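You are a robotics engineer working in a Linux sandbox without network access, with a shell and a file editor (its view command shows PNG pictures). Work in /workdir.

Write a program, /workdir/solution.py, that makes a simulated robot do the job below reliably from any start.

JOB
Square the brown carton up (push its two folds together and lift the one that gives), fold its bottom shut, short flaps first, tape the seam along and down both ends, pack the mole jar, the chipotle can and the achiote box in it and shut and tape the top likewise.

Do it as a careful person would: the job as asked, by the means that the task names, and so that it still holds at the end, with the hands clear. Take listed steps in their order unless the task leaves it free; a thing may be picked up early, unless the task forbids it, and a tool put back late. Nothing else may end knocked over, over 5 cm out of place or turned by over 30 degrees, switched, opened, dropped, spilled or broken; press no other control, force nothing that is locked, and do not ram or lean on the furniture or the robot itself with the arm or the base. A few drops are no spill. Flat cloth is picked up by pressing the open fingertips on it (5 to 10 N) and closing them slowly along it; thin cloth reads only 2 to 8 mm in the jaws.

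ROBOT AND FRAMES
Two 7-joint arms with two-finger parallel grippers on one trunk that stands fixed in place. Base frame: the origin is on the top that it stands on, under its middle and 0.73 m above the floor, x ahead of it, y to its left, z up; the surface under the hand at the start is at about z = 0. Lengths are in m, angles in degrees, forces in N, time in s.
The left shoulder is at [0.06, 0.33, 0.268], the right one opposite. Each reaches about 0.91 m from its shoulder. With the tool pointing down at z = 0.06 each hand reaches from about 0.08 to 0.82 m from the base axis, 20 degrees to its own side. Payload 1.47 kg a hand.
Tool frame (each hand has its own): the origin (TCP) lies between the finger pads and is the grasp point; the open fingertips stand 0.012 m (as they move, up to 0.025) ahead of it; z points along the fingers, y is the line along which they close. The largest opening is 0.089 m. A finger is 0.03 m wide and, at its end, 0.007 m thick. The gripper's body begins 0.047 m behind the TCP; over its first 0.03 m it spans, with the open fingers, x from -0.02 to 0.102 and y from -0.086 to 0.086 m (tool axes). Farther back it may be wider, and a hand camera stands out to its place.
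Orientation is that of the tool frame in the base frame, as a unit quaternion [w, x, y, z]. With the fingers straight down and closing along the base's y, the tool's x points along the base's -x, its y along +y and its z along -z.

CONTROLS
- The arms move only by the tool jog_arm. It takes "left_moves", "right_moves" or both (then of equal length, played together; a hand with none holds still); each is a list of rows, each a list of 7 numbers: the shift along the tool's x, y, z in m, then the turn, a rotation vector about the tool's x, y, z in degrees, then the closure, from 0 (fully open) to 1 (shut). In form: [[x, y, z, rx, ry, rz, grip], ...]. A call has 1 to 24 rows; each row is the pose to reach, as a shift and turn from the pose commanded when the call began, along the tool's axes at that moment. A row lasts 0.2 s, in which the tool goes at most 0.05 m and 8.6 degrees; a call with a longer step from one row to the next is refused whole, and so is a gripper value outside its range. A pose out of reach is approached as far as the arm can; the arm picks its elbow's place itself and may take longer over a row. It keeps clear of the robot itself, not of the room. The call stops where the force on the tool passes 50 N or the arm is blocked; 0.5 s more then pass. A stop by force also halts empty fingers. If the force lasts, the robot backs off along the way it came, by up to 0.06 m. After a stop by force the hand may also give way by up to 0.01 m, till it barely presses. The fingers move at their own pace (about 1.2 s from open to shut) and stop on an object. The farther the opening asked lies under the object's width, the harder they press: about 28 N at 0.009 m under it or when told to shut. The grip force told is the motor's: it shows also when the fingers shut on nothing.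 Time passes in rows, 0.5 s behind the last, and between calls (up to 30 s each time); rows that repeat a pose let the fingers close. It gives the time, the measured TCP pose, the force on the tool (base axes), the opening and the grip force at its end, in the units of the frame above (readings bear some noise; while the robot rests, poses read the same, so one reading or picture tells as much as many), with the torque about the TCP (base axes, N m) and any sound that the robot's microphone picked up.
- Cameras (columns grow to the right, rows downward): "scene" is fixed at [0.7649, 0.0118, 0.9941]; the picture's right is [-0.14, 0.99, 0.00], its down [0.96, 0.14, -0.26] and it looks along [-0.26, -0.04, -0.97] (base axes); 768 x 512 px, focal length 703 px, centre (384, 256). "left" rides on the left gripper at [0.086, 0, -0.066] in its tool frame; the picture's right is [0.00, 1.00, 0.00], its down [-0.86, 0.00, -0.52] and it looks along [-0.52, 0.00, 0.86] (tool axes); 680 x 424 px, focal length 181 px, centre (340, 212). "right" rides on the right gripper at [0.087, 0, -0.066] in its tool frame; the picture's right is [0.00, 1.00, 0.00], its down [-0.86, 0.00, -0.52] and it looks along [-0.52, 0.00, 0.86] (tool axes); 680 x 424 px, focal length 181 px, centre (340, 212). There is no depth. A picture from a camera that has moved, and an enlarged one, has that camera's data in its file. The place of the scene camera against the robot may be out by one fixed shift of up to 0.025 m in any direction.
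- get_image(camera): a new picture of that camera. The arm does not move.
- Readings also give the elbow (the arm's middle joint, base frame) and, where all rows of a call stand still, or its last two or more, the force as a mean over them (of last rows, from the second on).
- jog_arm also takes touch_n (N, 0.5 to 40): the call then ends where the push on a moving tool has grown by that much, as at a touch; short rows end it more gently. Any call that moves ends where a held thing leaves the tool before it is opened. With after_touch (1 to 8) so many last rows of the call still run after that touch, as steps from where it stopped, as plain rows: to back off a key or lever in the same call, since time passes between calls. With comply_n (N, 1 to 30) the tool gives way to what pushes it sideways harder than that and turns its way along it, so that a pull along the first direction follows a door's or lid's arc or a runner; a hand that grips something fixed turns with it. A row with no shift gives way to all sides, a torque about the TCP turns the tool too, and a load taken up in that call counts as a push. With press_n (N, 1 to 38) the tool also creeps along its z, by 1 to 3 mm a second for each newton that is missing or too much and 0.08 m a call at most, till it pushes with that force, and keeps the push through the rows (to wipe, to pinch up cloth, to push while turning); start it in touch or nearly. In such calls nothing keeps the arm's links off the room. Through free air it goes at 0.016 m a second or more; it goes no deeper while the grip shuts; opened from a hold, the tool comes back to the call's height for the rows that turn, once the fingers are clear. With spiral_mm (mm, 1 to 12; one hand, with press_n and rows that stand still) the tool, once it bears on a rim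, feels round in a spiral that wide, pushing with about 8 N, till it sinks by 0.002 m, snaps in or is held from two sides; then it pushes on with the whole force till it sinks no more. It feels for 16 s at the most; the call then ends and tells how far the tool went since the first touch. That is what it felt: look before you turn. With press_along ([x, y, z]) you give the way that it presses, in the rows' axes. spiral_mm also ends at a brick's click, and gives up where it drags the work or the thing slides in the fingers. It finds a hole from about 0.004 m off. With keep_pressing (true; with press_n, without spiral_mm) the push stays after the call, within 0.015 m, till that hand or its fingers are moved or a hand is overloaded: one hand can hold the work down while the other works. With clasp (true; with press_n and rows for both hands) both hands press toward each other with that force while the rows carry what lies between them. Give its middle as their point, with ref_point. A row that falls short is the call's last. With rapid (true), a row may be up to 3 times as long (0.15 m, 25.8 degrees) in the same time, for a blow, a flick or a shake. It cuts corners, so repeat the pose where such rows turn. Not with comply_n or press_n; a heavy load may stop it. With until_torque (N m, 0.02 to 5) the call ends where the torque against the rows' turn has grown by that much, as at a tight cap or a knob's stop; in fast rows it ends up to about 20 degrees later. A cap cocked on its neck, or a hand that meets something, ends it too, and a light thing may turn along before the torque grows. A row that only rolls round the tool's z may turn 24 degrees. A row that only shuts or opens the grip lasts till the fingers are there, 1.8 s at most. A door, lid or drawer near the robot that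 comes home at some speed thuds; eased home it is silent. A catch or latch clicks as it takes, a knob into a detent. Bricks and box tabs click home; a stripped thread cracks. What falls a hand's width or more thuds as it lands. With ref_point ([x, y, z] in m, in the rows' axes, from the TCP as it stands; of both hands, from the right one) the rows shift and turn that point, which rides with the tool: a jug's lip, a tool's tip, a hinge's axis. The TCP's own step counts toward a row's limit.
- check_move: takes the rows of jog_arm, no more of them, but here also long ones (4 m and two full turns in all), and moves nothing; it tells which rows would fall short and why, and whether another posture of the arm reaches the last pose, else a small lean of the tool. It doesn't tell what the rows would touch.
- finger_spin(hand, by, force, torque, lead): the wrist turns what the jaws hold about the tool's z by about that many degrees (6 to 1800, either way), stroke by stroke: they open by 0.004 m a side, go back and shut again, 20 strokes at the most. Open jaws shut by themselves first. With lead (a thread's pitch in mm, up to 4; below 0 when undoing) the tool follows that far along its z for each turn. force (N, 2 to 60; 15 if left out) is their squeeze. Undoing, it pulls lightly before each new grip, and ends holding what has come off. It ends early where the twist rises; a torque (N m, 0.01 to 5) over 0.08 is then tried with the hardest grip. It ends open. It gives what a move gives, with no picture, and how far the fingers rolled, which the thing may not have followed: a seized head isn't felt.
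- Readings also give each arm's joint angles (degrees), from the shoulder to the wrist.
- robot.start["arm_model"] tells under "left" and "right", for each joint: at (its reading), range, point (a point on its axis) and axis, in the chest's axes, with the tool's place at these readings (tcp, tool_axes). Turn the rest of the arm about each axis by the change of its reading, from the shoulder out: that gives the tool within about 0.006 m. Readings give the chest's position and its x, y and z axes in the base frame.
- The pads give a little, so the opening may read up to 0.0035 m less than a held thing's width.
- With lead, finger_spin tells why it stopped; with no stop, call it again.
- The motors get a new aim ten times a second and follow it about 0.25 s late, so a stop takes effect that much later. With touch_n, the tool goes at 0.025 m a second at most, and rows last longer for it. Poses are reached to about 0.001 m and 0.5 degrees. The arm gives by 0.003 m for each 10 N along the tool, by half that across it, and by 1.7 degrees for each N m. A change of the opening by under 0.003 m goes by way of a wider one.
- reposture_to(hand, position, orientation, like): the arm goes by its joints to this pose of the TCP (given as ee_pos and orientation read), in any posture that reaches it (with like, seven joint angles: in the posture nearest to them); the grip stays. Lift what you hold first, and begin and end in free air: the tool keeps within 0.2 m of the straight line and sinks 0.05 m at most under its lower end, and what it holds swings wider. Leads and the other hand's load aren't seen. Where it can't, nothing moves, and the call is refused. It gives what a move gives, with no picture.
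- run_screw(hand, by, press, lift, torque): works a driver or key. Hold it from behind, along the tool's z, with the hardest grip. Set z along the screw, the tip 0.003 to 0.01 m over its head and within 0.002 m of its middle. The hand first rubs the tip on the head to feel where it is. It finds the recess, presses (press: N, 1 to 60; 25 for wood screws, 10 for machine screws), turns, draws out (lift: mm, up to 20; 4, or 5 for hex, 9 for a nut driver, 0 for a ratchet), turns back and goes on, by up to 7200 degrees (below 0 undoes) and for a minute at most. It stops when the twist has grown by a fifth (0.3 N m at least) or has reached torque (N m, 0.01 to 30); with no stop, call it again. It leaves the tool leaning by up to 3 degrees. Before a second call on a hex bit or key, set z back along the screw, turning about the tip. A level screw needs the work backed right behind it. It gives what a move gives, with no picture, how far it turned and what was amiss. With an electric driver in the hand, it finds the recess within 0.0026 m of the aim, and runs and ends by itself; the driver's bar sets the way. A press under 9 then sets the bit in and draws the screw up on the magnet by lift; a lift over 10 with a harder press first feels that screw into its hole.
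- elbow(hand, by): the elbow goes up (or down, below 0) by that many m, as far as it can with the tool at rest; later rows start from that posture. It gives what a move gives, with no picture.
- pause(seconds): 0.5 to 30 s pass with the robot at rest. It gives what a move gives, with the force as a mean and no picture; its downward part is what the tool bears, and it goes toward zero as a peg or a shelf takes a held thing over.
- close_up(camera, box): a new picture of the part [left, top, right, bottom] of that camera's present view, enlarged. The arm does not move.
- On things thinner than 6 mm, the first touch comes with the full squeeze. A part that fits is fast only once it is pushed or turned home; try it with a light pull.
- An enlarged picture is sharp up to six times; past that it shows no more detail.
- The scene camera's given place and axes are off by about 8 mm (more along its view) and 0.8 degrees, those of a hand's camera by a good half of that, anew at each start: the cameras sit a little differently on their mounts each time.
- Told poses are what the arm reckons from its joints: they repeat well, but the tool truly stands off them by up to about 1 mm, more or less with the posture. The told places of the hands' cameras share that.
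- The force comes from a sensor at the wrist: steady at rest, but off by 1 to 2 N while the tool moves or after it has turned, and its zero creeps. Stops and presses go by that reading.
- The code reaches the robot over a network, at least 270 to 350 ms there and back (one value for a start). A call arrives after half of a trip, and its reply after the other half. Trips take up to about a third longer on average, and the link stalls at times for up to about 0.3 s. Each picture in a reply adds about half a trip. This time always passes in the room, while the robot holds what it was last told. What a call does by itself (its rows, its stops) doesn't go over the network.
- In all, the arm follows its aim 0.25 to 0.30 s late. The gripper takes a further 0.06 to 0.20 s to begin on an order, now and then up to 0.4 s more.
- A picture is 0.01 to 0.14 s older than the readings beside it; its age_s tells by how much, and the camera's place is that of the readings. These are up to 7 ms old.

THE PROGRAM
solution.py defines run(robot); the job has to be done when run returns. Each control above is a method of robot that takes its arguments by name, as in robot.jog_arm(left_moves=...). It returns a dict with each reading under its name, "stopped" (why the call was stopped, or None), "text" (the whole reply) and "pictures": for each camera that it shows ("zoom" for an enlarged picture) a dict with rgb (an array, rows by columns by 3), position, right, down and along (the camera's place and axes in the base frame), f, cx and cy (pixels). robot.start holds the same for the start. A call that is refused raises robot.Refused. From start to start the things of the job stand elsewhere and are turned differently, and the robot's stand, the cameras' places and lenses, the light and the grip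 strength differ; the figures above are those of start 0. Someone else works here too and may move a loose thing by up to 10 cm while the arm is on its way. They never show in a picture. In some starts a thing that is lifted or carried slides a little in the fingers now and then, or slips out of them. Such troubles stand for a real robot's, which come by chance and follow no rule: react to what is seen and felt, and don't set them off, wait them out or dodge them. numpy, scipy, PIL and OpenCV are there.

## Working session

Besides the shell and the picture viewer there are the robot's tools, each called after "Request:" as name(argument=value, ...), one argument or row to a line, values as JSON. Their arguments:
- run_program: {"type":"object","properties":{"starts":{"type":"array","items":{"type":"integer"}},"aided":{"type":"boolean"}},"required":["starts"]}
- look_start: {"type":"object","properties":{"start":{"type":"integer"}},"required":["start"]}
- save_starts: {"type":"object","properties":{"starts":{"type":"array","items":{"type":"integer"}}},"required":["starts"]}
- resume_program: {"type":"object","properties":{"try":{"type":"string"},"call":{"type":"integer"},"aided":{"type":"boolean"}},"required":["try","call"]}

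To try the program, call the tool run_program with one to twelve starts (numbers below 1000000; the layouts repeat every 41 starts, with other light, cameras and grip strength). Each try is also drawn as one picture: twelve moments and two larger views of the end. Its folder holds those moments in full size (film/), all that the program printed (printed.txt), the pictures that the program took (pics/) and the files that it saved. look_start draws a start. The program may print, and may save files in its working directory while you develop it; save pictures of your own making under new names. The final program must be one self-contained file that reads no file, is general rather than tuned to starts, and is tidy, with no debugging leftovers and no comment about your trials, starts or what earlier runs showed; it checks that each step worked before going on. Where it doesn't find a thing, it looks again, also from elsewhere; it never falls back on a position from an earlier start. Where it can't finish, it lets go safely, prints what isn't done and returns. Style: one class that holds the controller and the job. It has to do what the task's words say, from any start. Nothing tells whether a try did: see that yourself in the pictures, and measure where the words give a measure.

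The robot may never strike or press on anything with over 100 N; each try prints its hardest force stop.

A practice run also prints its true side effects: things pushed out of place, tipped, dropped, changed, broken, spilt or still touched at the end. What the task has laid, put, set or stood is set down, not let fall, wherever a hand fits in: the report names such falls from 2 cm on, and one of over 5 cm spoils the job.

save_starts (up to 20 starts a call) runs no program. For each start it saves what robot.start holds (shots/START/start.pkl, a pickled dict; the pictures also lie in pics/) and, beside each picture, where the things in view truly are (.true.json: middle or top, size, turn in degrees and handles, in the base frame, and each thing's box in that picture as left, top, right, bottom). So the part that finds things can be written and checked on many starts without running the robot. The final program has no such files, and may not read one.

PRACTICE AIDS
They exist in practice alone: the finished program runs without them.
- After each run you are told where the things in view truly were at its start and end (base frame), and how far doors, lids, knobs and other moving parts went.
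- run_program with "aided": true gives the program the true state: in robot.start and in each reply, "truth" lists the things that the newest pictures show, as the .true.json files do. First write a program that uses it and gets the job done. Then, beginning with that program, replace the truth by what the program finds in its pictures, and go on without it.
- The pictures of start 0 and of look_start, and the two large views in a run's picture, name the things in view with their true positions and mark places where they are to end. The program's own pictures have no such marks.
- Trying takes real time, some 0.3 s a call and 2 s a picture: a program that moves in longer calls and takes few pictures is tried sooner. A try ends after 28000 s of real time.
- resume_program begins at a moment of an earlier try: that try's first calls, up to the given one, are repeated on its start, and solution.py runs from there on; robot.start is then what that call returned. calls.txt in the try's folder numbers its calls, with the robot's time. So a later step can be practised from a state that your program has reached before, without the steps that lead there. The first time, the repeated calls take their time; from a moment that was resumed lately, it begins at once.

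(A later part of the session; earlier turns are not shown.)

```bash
            for share in np.linspace(0.05, 1, 14):
                angle = start + (88 - start) * share
                gap = np.interp(angle, (8, 45, 88), (-0.014, -0.004, 0.0))
                steps.append(self.fold_step(wall + (goal - wall) * share ** 2, angle, gap))
            return steps

        turn = self.approach("carton", way, (95, 105, 85))
        pose = self.pose["carton"]
        wall, start = self.lower_wall(pose)
        lifter, stay = self.fold_step(wall, start)
        self.move([self.fold_step(wall, start, 0.012, 0.025)])
        if not self.move([self.fold_step(wall, start, 0.012, 0.002)], step=0.005, touch_n=5):
            raise Trouble("the fingers came down on something")
        rest = self.force(lifter)
        self.move([self.fold_step(wall, start, -0.007)], step=0.004)
        if start < 10:
            if (self.force(lifter) - rest) @ axes_of(pose)[1] < 3:
                raise Trouble("the fingers have missed the folds")
            for gap in (-0.014, -0.019, -0.025, -0.031):  # the fold gives when it pushes its finger up
                self.move([self.fold_step(wall, 7, gap)], step=0.003)
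                span = norm(np.subtract(*(self.measured(h)[0] - self.aim[h][0] for h in HANDS))) + 2 * gap
                print("push", gap, round(span, 4), self.force(lifter) - rest)  # DEV
                if gap < -0.015:
                    break
        self.move(way(pose, turn, True)[1:], step=0.012)
        wall = vec(*end[:2], wall[2] + wrap(turn - wall[2], 180))
        self.form = "lying tube"
        self.note("carton", (*wall, 0))
        self.show("up")  # DEV

        def bent(angle):
            return self.fold_step(wall, angle, (CARD - 0.005 * cos(angle)) / sin(angle), sink=np.interp(angle, (90, 125), (0.009, 0.006)))[lifter]

        self.go(lifter, bent(90), step=0.002)
        self.show("press")  # DEV
        self.shift(stay, 0.1 * UP - 0.08 * axes_of(wall)[1])
        self.shift(stay, 0.14 * UP - 0.04 * axes_of(wall)[1])
        self.go(lifter, *map(bent, np.linspace(90, overbend, 8)), step=0.012)
        self.call("pause", seconds=10)
        self.show("bent")  # DEV
        self.go(lifter, *map(bent, np.linspace(overbend, 90, 8)), step=0.012)
        self.show("back")  # DEV
        self.shift(lifter, 0.05 * UP + 0.02 * axes_of(wall)[1], step=0.01)

    def square(self):
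        if self.form == "flat":
            self.make_room()
        for overbend in (145, 150, 155):
            self.raise_walls(overbend)
            self.find("carton")
            if abs(self.pose["carton"][3]) < 9:
                return
        raise Trouble("the carton does not stay square")

    # ------------------------------------------------- turning with two hands

    def carry(self, way, options, form):
        """Clasps the carton and takes it along way(pose, option), which gives the steps and the pose at their end."""
        option = self.approach("carton", lambda pose, o: way(pose, o)[0], options)
        steps, goal = way(self.pose["carton"], option)
        if not self.move(steps[1:2], step=0.01, touch_n=4):
            raise Trouble("the fingers came down on something")
        rest = self.force("left") - self.force("right")
        self.move(steps[2:3], step=0.005)
        held = norm(self.force("left") - self.force("right") - rest) > 6
        print("clasp", option, self.force("left"), self.force("right"))  # DEV
        if not held:
            self.move(steps[1::-1])
            raise Trouble("the hands have missed the carton")
        self.form = form
        self.note("carton", goal)
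        done = self.move(steps[3:-3], step=0.02, turn=5) and self.move(steps[-3:-2], step=0.002)
        self.show("carried")  # DEV
        self.move(steps[-2:-1], step=0.008)
        self.move(steps[-1:])
        if not done:
            raise Trouble("the carton was stopped on its way")

    @staticmethod
    def clasp_steps(track, half, lean, over):
        """Steps that come down beside the carton, clasp it, follow a track of (middle, heading, roll) and let go."""
        def step(point, turn, roll, gap, rise=0.0):
            along = rot(UP, turn) @ X
            return {h: poke(point + SIDE[h] * (half + gap) * along + rise * UP, SIDE[h] * along, lean, 0.5, rot(along, -roll), -0.015)
                    for h in HANDS}

        return ([step(*track[0], 0.03, over), step(*track[0], 0.016)] + [step(*w, -0.008) for w in track]
                + [step(*track[-1], 0.02), step(*track[-1], 0.04, over)])

    def tip_over(self, way_round, form, hold, behind=0.22):
        """Turns the carton by a quarter about its length: its far side up if way_round is 1, down if it is -1.

        hold is where the hands clasp its ends: away from the robot and up, from their middle."""
        _, depth, height = np.ptp(SHAPES[self.form][0][0].reshape(-1, 3), axis=0) / 2
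        spot = self.work_spot(behind)

        def way(pose, option):
            (roll, turn), start, track = option, 90 + wrap(pose[2] - 90, 180), []
            for share, rise in ((0, 0), *((s, 0.008) for s in np.linspace(0, 1, 13)), (1, 0.001)):
                now, angle = start + (turn - start) * share, 90 * share * way_round
                middle, along, across = axes_of((*(pose[:2] + (spot[:2] - pose[:2]) * share), now))
                point = middle + (height * cos(angle) + depth * abs(sin(angle)) + rise) * UP
                track.append((point + rot(along, -angle) @ (hold[0] * across + hold[1] * UP), now, roll - 45 * way_round + angle))
            return self.clasp_steps(track, END, 29 + abs(sum(pose[3:])), 0.05), (*spot[:2], turn)

        self.carry(way, [(roll, turn) for roll in (15, 25, 5, 35) for turn in (100, 90, 110)], form)

    def swivel(self, by, behind=0.22):
        """Turns the carton on the table by this many degrees and sets it on the work spot."""
        goal, spot = self.pose["carton"][2] + by, self.work_spot(behind)
        height, lean = {"tube": (0.15, 28), "low": (0.075, 16)}.get(self.form, (0.075, 28) if self.upright else (0.155, 16))
        for _ in range(7):
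            left = goal - self.pose["carton"][2]
            start = 90 + wrap(self.pose["carton"][2] - 90 + 8 * np.sign(left), 90) - 8 * np.sign(left)
            skew = start - self.pose["carton"][2]
            half = END if abs(wrap(skew, 180)) < 45 else FLANK

            def way(pose, option):
                span, roll = option
                end = np.clip(goal + skew, 90 - span, 90 + span)
                track = [(vec(*(pose[:2] + (spot[:2] - pose[:2]) * share), height + rise), pose[2] + skew + (end - pose[2] - skew) * share, roll)
                         for share, rise in ((0, 0), *((s, 0.005) for s in np.linspace(0, 1, 10)), (1, 0))]
                return self.clasp_steps(track, half, lean, 0.07), (*spot[:2], end - skew)

            self.carry(way, [(span, roll) for span in (55, 48, 42) for roll in (20, 35, 48)], self.form)
            if abs(goal - self.pose["carton"][2]) < 12:
                return
        raise Trouble("the carton does not turn")

    def stand_bottom_up(self):
        self.tip_over(1 if sin(self.pose["carton"][2]) > 0 else -1, "tube", (0, 0.006))

    def lay_on_side(self):
        self.tip_over(-1, "lying", (0, 0.035))

    def stand_upright(self):
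        self.tip_over(-1, "tall", (-0.024, 0), 0.17)
        self.upright = True

    # ------------------------------------------------------------- folding

    def deck(self):
        """The height of the side that is being shut."""
        return LOW if self.upright else TALL

    def fold_short_flaps(self, overbend=140):
        """Bends both short flaps in, so far that they spring back no higher than level."""
        def step(pose, angle, off=0.0, rise=0.0):
            middle, along, _ = axes_of(pose)
            off += CARD / 2 + 0.015 * abs(cos(angle + 15))
            out, up = END - CARD / 2 - 0.066 * sin(angle) + off * cos(angle), 0.066 * cos(angle) + off * sin(angle) + rise
            return {h: poke(middle + SIDE[h] * out * along + (self.deck() - 0.006 + up) * UP, SIDE[h] * along, 15) for h in HANDS}

        def way(pose, _=None):
            return [step(pose, 0, 0.03, 0.06), step(pose, 0, 0.02)] + [step(pose, a) for a in np.linspace(0, overbend, 11)]

        self.approach("carton", way)
        steps = way(self.pose["carton"])
        if not self.move(steps[1:2], step=0.01, touch_n=4):
            raise Trouble("the fingers came down on something")
        bent = self.move(steps[2:], step=0.008, touch_n=12)
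        if bent:
            self.call("pause", seconds=15)
        self.show("shorts")  # DEV
        self.move([step(self.pose["carton"], 100), step(self.pose["carton"], 90, 0, 0.12)], step=0.02)
        self.show("shorts")  # DEV
        if not bent:
            raise Trouble("something is in the way of a short flap")

    def hold_pose(self, pose, rise=0.0, opened=1.0):
        """The left hand with a finger on each long flap or, before it has opened, with both on the near one."""
        middle, along, across = axes_of(pose, left=True)
        point = middle + 0.055 * along - 0.03 * (1 - opened) * across + (self.deck() + rise) * UP
        return poke(point, along, 42, 1 - 0.7 * opened, edge=0.015)

    def fold_long_flaps(self):
        """Bends both long flaps in and leaves the left hand holding them down."""
        def step(pose, angle, off=0.0, rise=0.0):
            middle, along, across = axes_of(pose, left=True)
            off += CARD / 2 + 0.007 * cos(angle)
            radius = np.interp(angle, (30, 90), (0.064, 0.057))
            out, up = FLANK - CARD / 2 - radius * sin(angle) + off * cos(angle), radius * cos(angle) + off * sin(angle) + rise
            return {h: poke(middle + 0.055 * along - SIDE[h] * out * across + (self.deck() - CARD / 2 + up) * UP, SIDE[h] * along, 42, edge=0.015)
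                    for h in HANDS}

        def way(pose, _=None):
            return [step(pose, 0, 0.04, 0.06), step(pose, 0, 0.03)] + [step(pose, a, -0.002) for a in range(0, 91, 10)]

        self.approach("carton", way)
        pose, steps = self.pose["carton"], way(self.pose["carton"])
        if not self.move(steps[1:2], step=0.01, touch_n=4):
            raise Trouble("the fingers came down on something")
        if not self.move(steps[2:], step=0.008, touch_n=18):
            self.show("jam")  # DEV
            self.move(steps[1::-1])
            self.fold_short_flaps(150)
            raise Trouble("the long flaps catch on the short ones")
        self.show("longs")  # DEV
        self.form = "low" if self.upright else "tall"
        self.note("carton", pose)
        along = axes_of(pose, left=True)[1]
        for opened in (0.25, 0.5, 0.75, 1):
            place, R, grip = self.hold_pose(pose, 0.003 * opened - 0.001, opened)
            self.go("left", (place, rot(along, -5) @ R, grip))
        self.go("left", self.hold_pose(pose, -0.007), step=0.002, turn=2)
        self.holding_down = True
        self.shift("right", 0.02 * UP, step=0.005)
        self.shift("right", 0.12 * UP - 0.2 * along)
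        self.show("held")  # DEV

    def hold_down(self):
        self.approach("carton", lambda pose, _: [{"left": self.hold_pose(pose, rise)} for rise in (0.08, 0)])
        if self.go("left", self.hold_pose(self.pose["carton"], -0.01), step=0.01, touch_n=5):
            raise Trouble("the left hand has missed the carton")
        self.go("left", self.hold_pose(self.pose["carton"], -0.007), step=0.003)
        self.holding_down = True

    def let_go(self):
        along = axes_of(self.pose["carton"], left=True)[1]
        self.holding_down = False
        self.go("left", moved(self.aim["left"], 0.025 * UP), moved(self.aim["left"], 0.1 * UP + 0.18 * along))

    # -------------------------------------------------------------- taping

    @staticmethod
    def gun_grasp(pose, rise=0.0, grip=0.35):
        return placed(vec(GUN_GRIP, 0, 0.037 + rise), pose), frame(-UP, -axes_of(pose)[1]), grip

    def take_gun(self):
        def way(pose, _=None):
            return [{"right": self.gun_grasp(pose, rise)} for rise in (0.1, 0)]

        self.approach("tape gun", way, cameras=("scene", "right"))
        rest = self.force("right")
        if not self.move(way(self.pose["tape gun"]), step=0.01, touch_n=4):
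            raise Trouble("the fingers came down on the tape gun")
        self.grip("right", 1.0)
        if abs(self.width("right") - 0.021) > 0.005:
            raise Trouble("the fingers have missed the tape gun's handle")
        self.load["right"] = GUN_BALLS
        del self.things["tape gun"]
        self.shift("right", 0.08 * UP, step=0.012)
        print("gun", self.width("right"), self.force("right") - rest, self.reply["right_torque"])  # DEV
        if (rest - self.force("right"))[2] < 2.5:
            raise Trouble("the tape gun has not come up")

    def put_gun_back(self):
        pose = self.pose["tape gun"]
        self.reach([{"right": self.gun_grasp(pose, rise, 1.0)} for rise in (0.08, 0)])
        self.go("right", self.gun_grasp(pose, 0.025, 1.0), step=0.02)
        self.go("right", self.gun_grasp(pose, 0, 1.0), step=0.004, touch_n=8)
        self.load["right"] = NOTHING
        self.grip("right", 0.35)
        self.shift("right", 0.1 * UP)
        self.note("tape gun", pose)

    def roller_at(self, along_seam, height):
        """The right hand with the gun upright and its roller at this place over the carton's middle line."""
        middle, along, across = axes_of(self.pose["carton"], left=True)
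        R = rot(across, 8) @ frame(across, UP)
        return middle + along_seam * along + (self.deck() + height) * UP - R @ ROLLER, R, 1.0

    def lay_strip(self):
        """Rolls tape up the carton's right end and along the seam to past its middle, and draws the gun off."""
        along, wall = axes_of(self.pose["carton"], left=True)[1], -END - ROLLER_RADIUS
        track = (wall - 0.03, 0.04), (wall - 0.008, -0.056), (wall, 0.02), (0.035, 0.012), (0.06, 0.13)
        self.reach([{"right": self.roller_at(*w)} for w in track])
        self.go("right", self.roller_at(*track[1]), step=0.015)
        rest, self.sounds = self.force("right"), []
        for rise in (0, 0.022, 0.022):
            if rise:
                self.shift("right", rise * UP, step=0.004)
            self.press("right", along, 4.5, rest, 0.002, 0.04)
            print("wall", self.force("right") - rest, self.force("left"), self.width("right"), self.sounds)  # DEV
        self.go("right", self.roller_at(wall - 0.006, -0.008), self.roller_at(wall, 0.022), self.roller_at(0.018 - END, 0.02), step=0.008)
        self.press("right", -UP, 7, rest, 0.0006, 0.025)
        print("top", self.force("right") - rest, self.sounds, self.aim["right"][0] - self.roller_at(0.018 - END, 0.012)[0])  # DEV
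        self.shift("right", 0.04 * along, step=0.005)
        print("top", self.force("right") - rest, self.sounds)  # DEV
        self.let_go()
        for _ in range(2):
            self.press("right", -UP, 7, rest, 0.0006, 0.01)
            self.shift("right", 0.05 * along, step=0.005)
            print("top", self.force("right") - rest, self.sounds)  # DEV
        self.go("right", self.roller_at(0.035, 0.03), self.roller_at(*track[-1]), step=0.015)
        print("off", self.sounds)  # DEV

    def tape_half(self):
        if self.holding_down:
            self.find("carton")
        else:
            self.hold_down()
        self.take_gun()
        self.lay_strip()
        self.put_gun_back()

    def face_the_gun(self):
        self.swivel(wrap(TAPING - self.pose["carton"][2], 180))

    def turn_round(self):
        self.swivel(wrap(TAPING - self.pose["carton"][2], 180) - 180)

    # ------------------------------------------------------------- the job

    def steps(self):
        def shut(side):
            return [(f"set the carton straight to shut its {side}", self.face_the_gun),
                    (f"fold the short {side} flaps", self.fold_short_flaps), (f"fold the long {side} flaps", self.fold_long_flaps),
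                    (f"tape the first half of the {side} seam", self.tape_half), ("turn the carton round", self.turn_round),
                    (f"tape the second half of the {side} seam", self.tape_half)]

        return [("find the things", self.survey), ("square the carton", self.square), ("stand it bottom up", self.stand_bottom_up),
                *shut("bottom"), ("lay it on its side", self.lay_on_side), ("stand it upright", self.stand_upright), *shut("top")]
E
python3 - <<'E'
s=open('/workdir/src/b_sight.py').read()
s=s.replace('''

def placed(points''','''LEAST_QUALITY = {"carton": 0.75, "tape gun": 0.3}


def axes_of(pose, left=False):
    """A thing's middle on the table and its axes along and across; with left, along points to the robot's left."""
    along = rot(UP, 90 + wrap(pose[2] - 90, 180) if left else pose[2]) @ X
    return vec(pose[0], pose[1], 0), along, np.cross(along, UP)


def placed(points''')
s+='''

# ---------------------------------------------------------------- the job

NOTHING = np.zeros((0, 4))
GUN_GRIP = 0.045  # the fingers take the handle this far from its middle, toward the roll
ROLLER, ROLLER_RADIUS = vec(-0.191, -0.033, 0.008), 0.012  # in the frame of the tool that holds the gun
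GUN_BALLS = np.array([(-.188, -.034, .008, .03), (-.084, .026, .008, .058), (-.14, -.025, .008, .03),
                      (.1, 0, .008, .02), (.06, 0, .008, .02), (-.04, 0, .008, .03)])
TAPING = 120  # heading of the seam at which the right arm has most room for the gun
'''
open('/workdir/src/b_sight.py','w').write(s)
s=open('/workdir/src/c_motion.py').read()
s=s.replace('''        self.holding_down = False''','''        self.upright = False  # whether its top is up
        self.table_end = None
        self.holding_down = False''')
open('/workdir/src/c_motion.py','w').write(s)
E
cat > dev/harness.py <<'E'


import sys, pickle, os, time, traceback
sys.path.insert(0, '/workdir/dev'); sys.path.insert(0, '/workdir')
from lib import Log, proj, V, lookat, readlog
np.set_printoptions(precision=3, suppress=True, linewidth=160)
class Dev(Packer):
    """Packer with logging, state snapshots (for resume) and truth helpers."""
    def __init__(s, robot, state=None):
        r = Log(robot); r.start = dict(robot.start); s.aided = 'truth' in r.start
        if 'left_ee_pos' not in r.start: r.start = dict(r.pause(seconds=0.5))
        r.start.setdefault('arm_model', pickle.load(open('/workdir/shots/0/start.pkl', 'rb'))['arm_model'])
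        Packer.__init__(s, r); s.T = {}
        if state:
            d = pickle.load(open('/workdir/runs/%s/state_%s.pkl' % state, 'rb')); r.n += d.pop('n'); d.pop('aided'); s.__dict__.update(d)
    def mark(s, name, text=''):
        d = {k: v for k, v in s.__dict__.items() if k not in ('robot', 'reply', 'arm')}; d['n'] = s.robot.n; d['_reply'] = {k: v for k, v in s.reply.items() if k != 'pictures'}
        pickle.dump(d, open('state_%s.pkl' % name, 'wb')); print('==', name, text, 'call', s.robot.n, 't=%.0f' % s.reply['time'])
    def look(s, cameras=("scene", "left", "right")):
        R = {c: s.robot.get_image(camera=c) for c in cameras}
        s.T = {t['name'].replace('brown carton ', ''): t for r in R.values() for t in r.get('truth', [])}
        pickle.dump((s.cameras, s.pose, s.form, [np.concatenate(p) for p in zip(*(s.standing(h) for h in HANDS))], list(cameras), s.T), open('look_%d.pkl' % s.robot.n, 'wb'))
        return s.views({c: R[c]['pictures'][c] for c in R})
    def report(s, name, pose, mark):
        T = s.T; t = None
        if name == 'carton':
            for a, b, k in (('right wall', 'left wall', 0), ('back wall', 'front wall', 90)):
                if a in T and b in T: t = V(*np.add(T[a]['centre'], T[b]['centre'])[:2] / 2, heading(np.subtract(T[a]['centre'], T[b]['centre'])) + k)
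            if t is None and 'inside' in T:
                i = T['inside']
                if s.form == 'flat': t = V(*(i['top'] + rot(UP, i['yaw'] - 90) @ V(-.045, .085, 0))[:2], i['yaw'])
                elif 'lying' not in s.form: t = V(*i['top'][:2], i['yaw'])
        elif name == 'tape gun' and 'red tape gun' in T: g = T['red tape gun']; t = V(*(g['centre'] + rot(UP, g['yaw']) @ V(-.092, -.017, 0))[:2], g['yaw'])
        elif name in T: t = V(*T[name]['centre'][:2], T[name]['yaw'] if 'box' in name else pose[2])
        print(' see', name.split()[-1], '%.3f %.3f %.0f' % tuple(pose[:3]), *np.round(pose[3:]), 'q%.2f' % mark, '' if t is None else 'err %.0f %.0f %.1f' % (*(1e3 * (pose[:2] - t[:2])), wrap(pose[2] - t[2], 180)))
    def show(s, tag=''):
        T = {t['name'].replace('brown carton ', ''): t for t in s.robot.get_image(camera='scene').get('truth', [])} if s.aided else {}
        w = [t['now'] if 'back' not in n else round(180 - t['now'], 1) for n, t in T.items() if 'wall' in n]
        print(' ', tag, *w[:1], ' '.join('%s%s=%.0f' % (n[0].upper(), n.split()[1][0], t['now']) for n, t in sorted(T.items()) if 'flap' in n and abs(t['now']) > 1.5), 'F', s.force('left').round(1), s.force('right').round(1))
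    def peek(s, cam, P, half):
        c = s.robot.get_image(camera=cam)['pictures'][cam]
        u = proj(c, P); r = half * c['f'] / ((np.array(P) - c['position']) @ c['along'])
        box = [max(0, int(u[0] - 1.6 * r)), max(0, int(u[1] - r)), min(int(2 * c['cx']), int(u[0] + 1.6 * r)), min(int(2 * c['cy']), int(u[1] + r))]
        try: return s.robot.close_up(camera=cam, box=box)
        except s.robot.Refused as e: print('peek', box, e)
    def play(s, first=0, last=99):
        for k, (text, f) in list(enumerate(s.steps()))[first:last + 1]:
            s.mark(k, text)
            try: f()
            except Trouble as e: print('TROUBLE', e, [x.name for x in traceback.extract_tb(e.__traceback__)][1:]); s.mark('trouble'); return
        s.mark(k + 1)
E
cat > go.sh <<'E'
#!/bin/bash
# go.sh first last [run]   -> dev solution playing these steps (from the run's state)
cd /workdir; if [ -z "$3" ]; then S=None; else S="('$3',$1)"; fi
printf "def run(robot):\n    Dev(robot,$S).play($1,$2)\n" > exp.py; python3 build.py exp.py
E
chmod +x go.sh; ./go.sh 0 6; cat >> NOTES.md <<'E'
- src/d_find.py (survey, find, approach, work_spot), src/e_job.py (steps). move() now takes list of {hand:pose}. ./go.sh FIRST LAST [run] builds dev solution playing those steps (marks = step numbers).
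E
```

```text
(no output)
```

Request:
run_program(
  starts=[27],
  aided=true,
)

```text
start 27: the program crashed; ended at 14 s after 6 calls; force stops 0; side effects: none; picture: runs/030_start27/film.png
truly, at the start (base frame, m): mole jar middle [0.476, 0.28, 0.038], turned -104.0 degrees; brown carton inside top [0.575, -0.16, 0.089], turned 90.0 degrees; chipotle can middle [0.389, 0.319, 0.027], turned -122.0 degrees; achiote box middle [0.302, 0.358, 0.019], turned -110.0 degrees; carton leaflet middle [0.22, -0.075, 0.133], turned 90.0 degrees; brown carton left top flap middle [0.44, -0.195, 0.009], turned to 0.0 degrees (shut 90.0, open 0.0); brown carton front top flap middle [0.436, -0.16, 0.002], turned to 0.0 degrees (shut 90.0, open 0.0); brown carton back top flap middle [0.436, 0.01, 0.012], turned to 0.0 degrees (shut 90.0, open 0.0); brown carton left wall middle [0.53, -0.195, 0.009], turned to 2.0 degrees (shut 90.0, open 0.0); aluminum tray middle [0.389, 0.319, 0.007], turned -114.0 degrees; brown carton back wall middle [0.53, 0.01, 0.012], turned to 178.0 degrees (shut 90.0, open 0.0); brown carton left bottom flap middle [0.62, -0.195, 0.009], turned to 0.0 degrees (shut 90.0, open 0.0); brown carton front bottom flap middle [0.624, -0.16, 0.002], turned to 0.0 degrees (shut 90.0, open 0.0); brown carton back bottom flap middle [0.624, 0.01, 0.012], turned to 0.0 degrees (shut 90.0, open 0.0); red tape gun middle [0.511, -0.415, 0.029], turned -180.0 degrees
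truly, at the end (base frame, m): brown carton middle [0.53, -0.16, 0.002], turned 90.0 degrees; mole jar middle [0.476, 0.28, 0.038], turned -104.0 degrees; brown carton inside top [0.575, -0.16, 0.089], turned 90.0 degrees; chipotle can middle [0.389, 0.319, 0.027], turned -122.0 degrees; achiote box middle [0.302, 0.358, 0.019], turned -110.0 degrees; red tape gun middle [0.511, -0.415, 0.029], turned -180.0 degrees; brown carton left wall middle [0.53, -0.195, 0.009], turned to 2.0 degrees (shut 90.0, open 0.0); brown carton left top flap middle [0.44, -0.195, 0.009], turned to 0.0 degrees (shut 90.0, open 0.0); brown carton back wall middle [0.53, 0.01, 0.012], turned to 178.0 degrees (shut 90.0, open 0.0); brown carton back top flap middle [0.436, 0.01, 0.012], turned to 0.0 degrees (shut 90.0, open 0.0); brown carton right bottom flap middle [0.62, 0.045, 0.005], turned to -0.0 degrees (shut 90.0, open 0.0); brown carton left bottom flap middle [0.62, -0.195, 0.009], turned to 0.0 degrees (shut 90.0, open 0.0); brown carton front top flap middle [0.436, -0.16, 0.002], turned to 0.0 degrees (shut 90.0, open 0.0); brown carton back bottom flap middle [0.624, 0.01, 0.012], turned to 0.0 degrees (shut 90.0, open 0.0); aluminum tray middle [0.389, 0.319, 0.007], turned -114.0 degrees; brown carton front bottom flap middle [0.624, -0.16, 0.002], turned to 0.0 degrees (shut 90.0, open 0.0)
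truly, parts that move: brown carton left top flap turns from 90 (shut) to 0 (open) degrees: 0 at the start, 0 to 0 on the way, 0 at the end; brown carton front top flap turns from 90 (shut) to 0 (open) degrees: 0 at the start, 0 to 0 on the way, 0 at the end; brown carton back top flap turns from 90 (shut) to 0 (open) degrees: 0 at the start, 0 to 0 on the way, 0 at the end; brown carton left wall turns from 90 (shut) to 0 (open) degrees: 2 at the start, 2 to 2 on the way, 2 at the end; brown carton back wall turns from 90 (shut) to 0 (open) degrees: 178 at the start, 178 to 178 on the way, 178 at the end; brown carton left bottom flap turns from 90 (shut) to 0 (open) degrees: 0 at the start, 0 to 0 on the way, 0 at the end; brown carton front bottom flap turns from 90 (shut) to 0 (open) degrees: 0 at the start, 0 to 0 on the way, 0 at the end; brown carton back bottom flap turns from 90 (shut) to 0 (open) degrees: 0 at the start, 0 to 0 on the way, 0 at the end
 err -3 2 -0.1
Traceback (most recent call last):
  File "solution.py", line 1302, in run
    Dev(robot,None).play(0,6)
    ~~~~~~~~~~~~~~~~~~~~^^^^^
  File "solution.py", line 1298, in play
    try: f()
         ~^^
  File "solution.py", line 840, in survey
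    pose = calibrate(views + [v for v in first if v.camera.trust == 1], self.pose["carton"])
  File "solution.py", line 422, in calibrate
    result = optimize.least_squares(misfit, np.zeros(3 + doubt.size), loss="soft_l1")
  File "solution.py", line 417, in misfit
    ends = view.project(placed(ends, pose + x[:3] * (0.01, 0.01, 1)), errors[cameras.index(view.camera)])[0]
                                                                             ~~~~~~~~~~~~~^^^^^^^^^^^^^
ValueError: The truth value of an array with more than one element is ambiguous. Use a.any() or a.all()
```

```bash
cd /workdir && ls -la src dev && wc -l src/*.py && cat build.py go.sh
```

```text
dev:
total 68
drwxr-xr-x 3 agent agent 4096 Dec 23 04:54 .
drwxr-xr-x 9 agent agent 4096 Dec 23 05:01 ..
drwxr-xr-x 2 agent agent 4096 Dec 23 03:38 __pycache__
-rw-r--r-- 1 agent agent 1706 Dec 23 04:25 common.py
-rw-r--r-- 1 agent agent 2697 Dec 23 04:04 exp_fold.py
-rw-r--r-- 1 agent agent 1309 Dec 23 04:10 exp_long.py
-rw-r--r-- 1 agent agent 4502 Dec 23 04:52 exp_square.py
-rw-r--r-- 1 agent agent 2063 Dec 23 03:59 exp_stand.py
-rw-r--r-- 1 agent agent 2753 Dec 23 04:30 exp_tape.py
-rw-r--r-- 1 agent agent 3949 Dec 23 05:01 harness.py
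-rw-r--r-- 1 agent agent 7820 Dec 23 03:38 lib.py
-rw-r--r-- 1 agent agent 2112 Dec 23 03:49 mock.py
-rw-r--r-- 1 agent agent  875 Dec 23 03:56 overlay.py
-rw-r--r-- 1 agent agent 2793 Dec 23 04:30 study.py
-rw-r--r-- 1 agent agent 3035 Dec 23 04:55 vtest.py

src:
total 80
drwxr-xr-x 2 agent agent  4096 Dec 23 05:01 .
drwxr-xr-x 9 agent agent  4096 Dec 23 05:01 ..
-rw-r--r-- 1 agent agent  7922 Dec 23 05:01 a_geom.py
-rw-r--r-- 1 agent agent 13872 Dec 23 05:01 b_sight.py
-rw-r--r-- 1 agent agent 14740 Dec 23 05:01 c_motion.py
-rw-r--r-- 1 agent agent  8904 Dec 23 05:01 d_find.py
-rw-r--r-- 1 agent agent 19882 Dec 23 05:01 e_job.py
  202 src/a_geom.py
  235 src/b_sight.py
  286 src/c_motion.py
  154 src/d_find.py
  372 src/e_job.py
 1249 total
"""build.py [exp.py]: dev solution = src/*.py + dev harness + experiment; 'final' strips DEV lines."""
import glob,sys,re
src=''.join(open(f).read() for f in sorted(glob.glob('/workdir/src/*.py')))
if sys.argv[1]=='final':
    src=''.join(l for l in src.splitlines(True) if '# DEV' not in l)
else:
    src+=open('/workdir/dev/harness.py').read()+open(sys.argv[1]).read()
open('/workdir/solution.py','w').write(src)
compile(src,'solution.py','exec')
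#!/bin/bash
# go.sh first last [run]   -> dev solution playing these steps (from the run's state)
cd /workdir; if [ -z "$3" ]; then S=None; else S="('$3',$1)"; fi
printf "def run(robot):\n    Dev(robot,$S).play($1,$2)\n" > exp.py; python3 build.py exp.py
```

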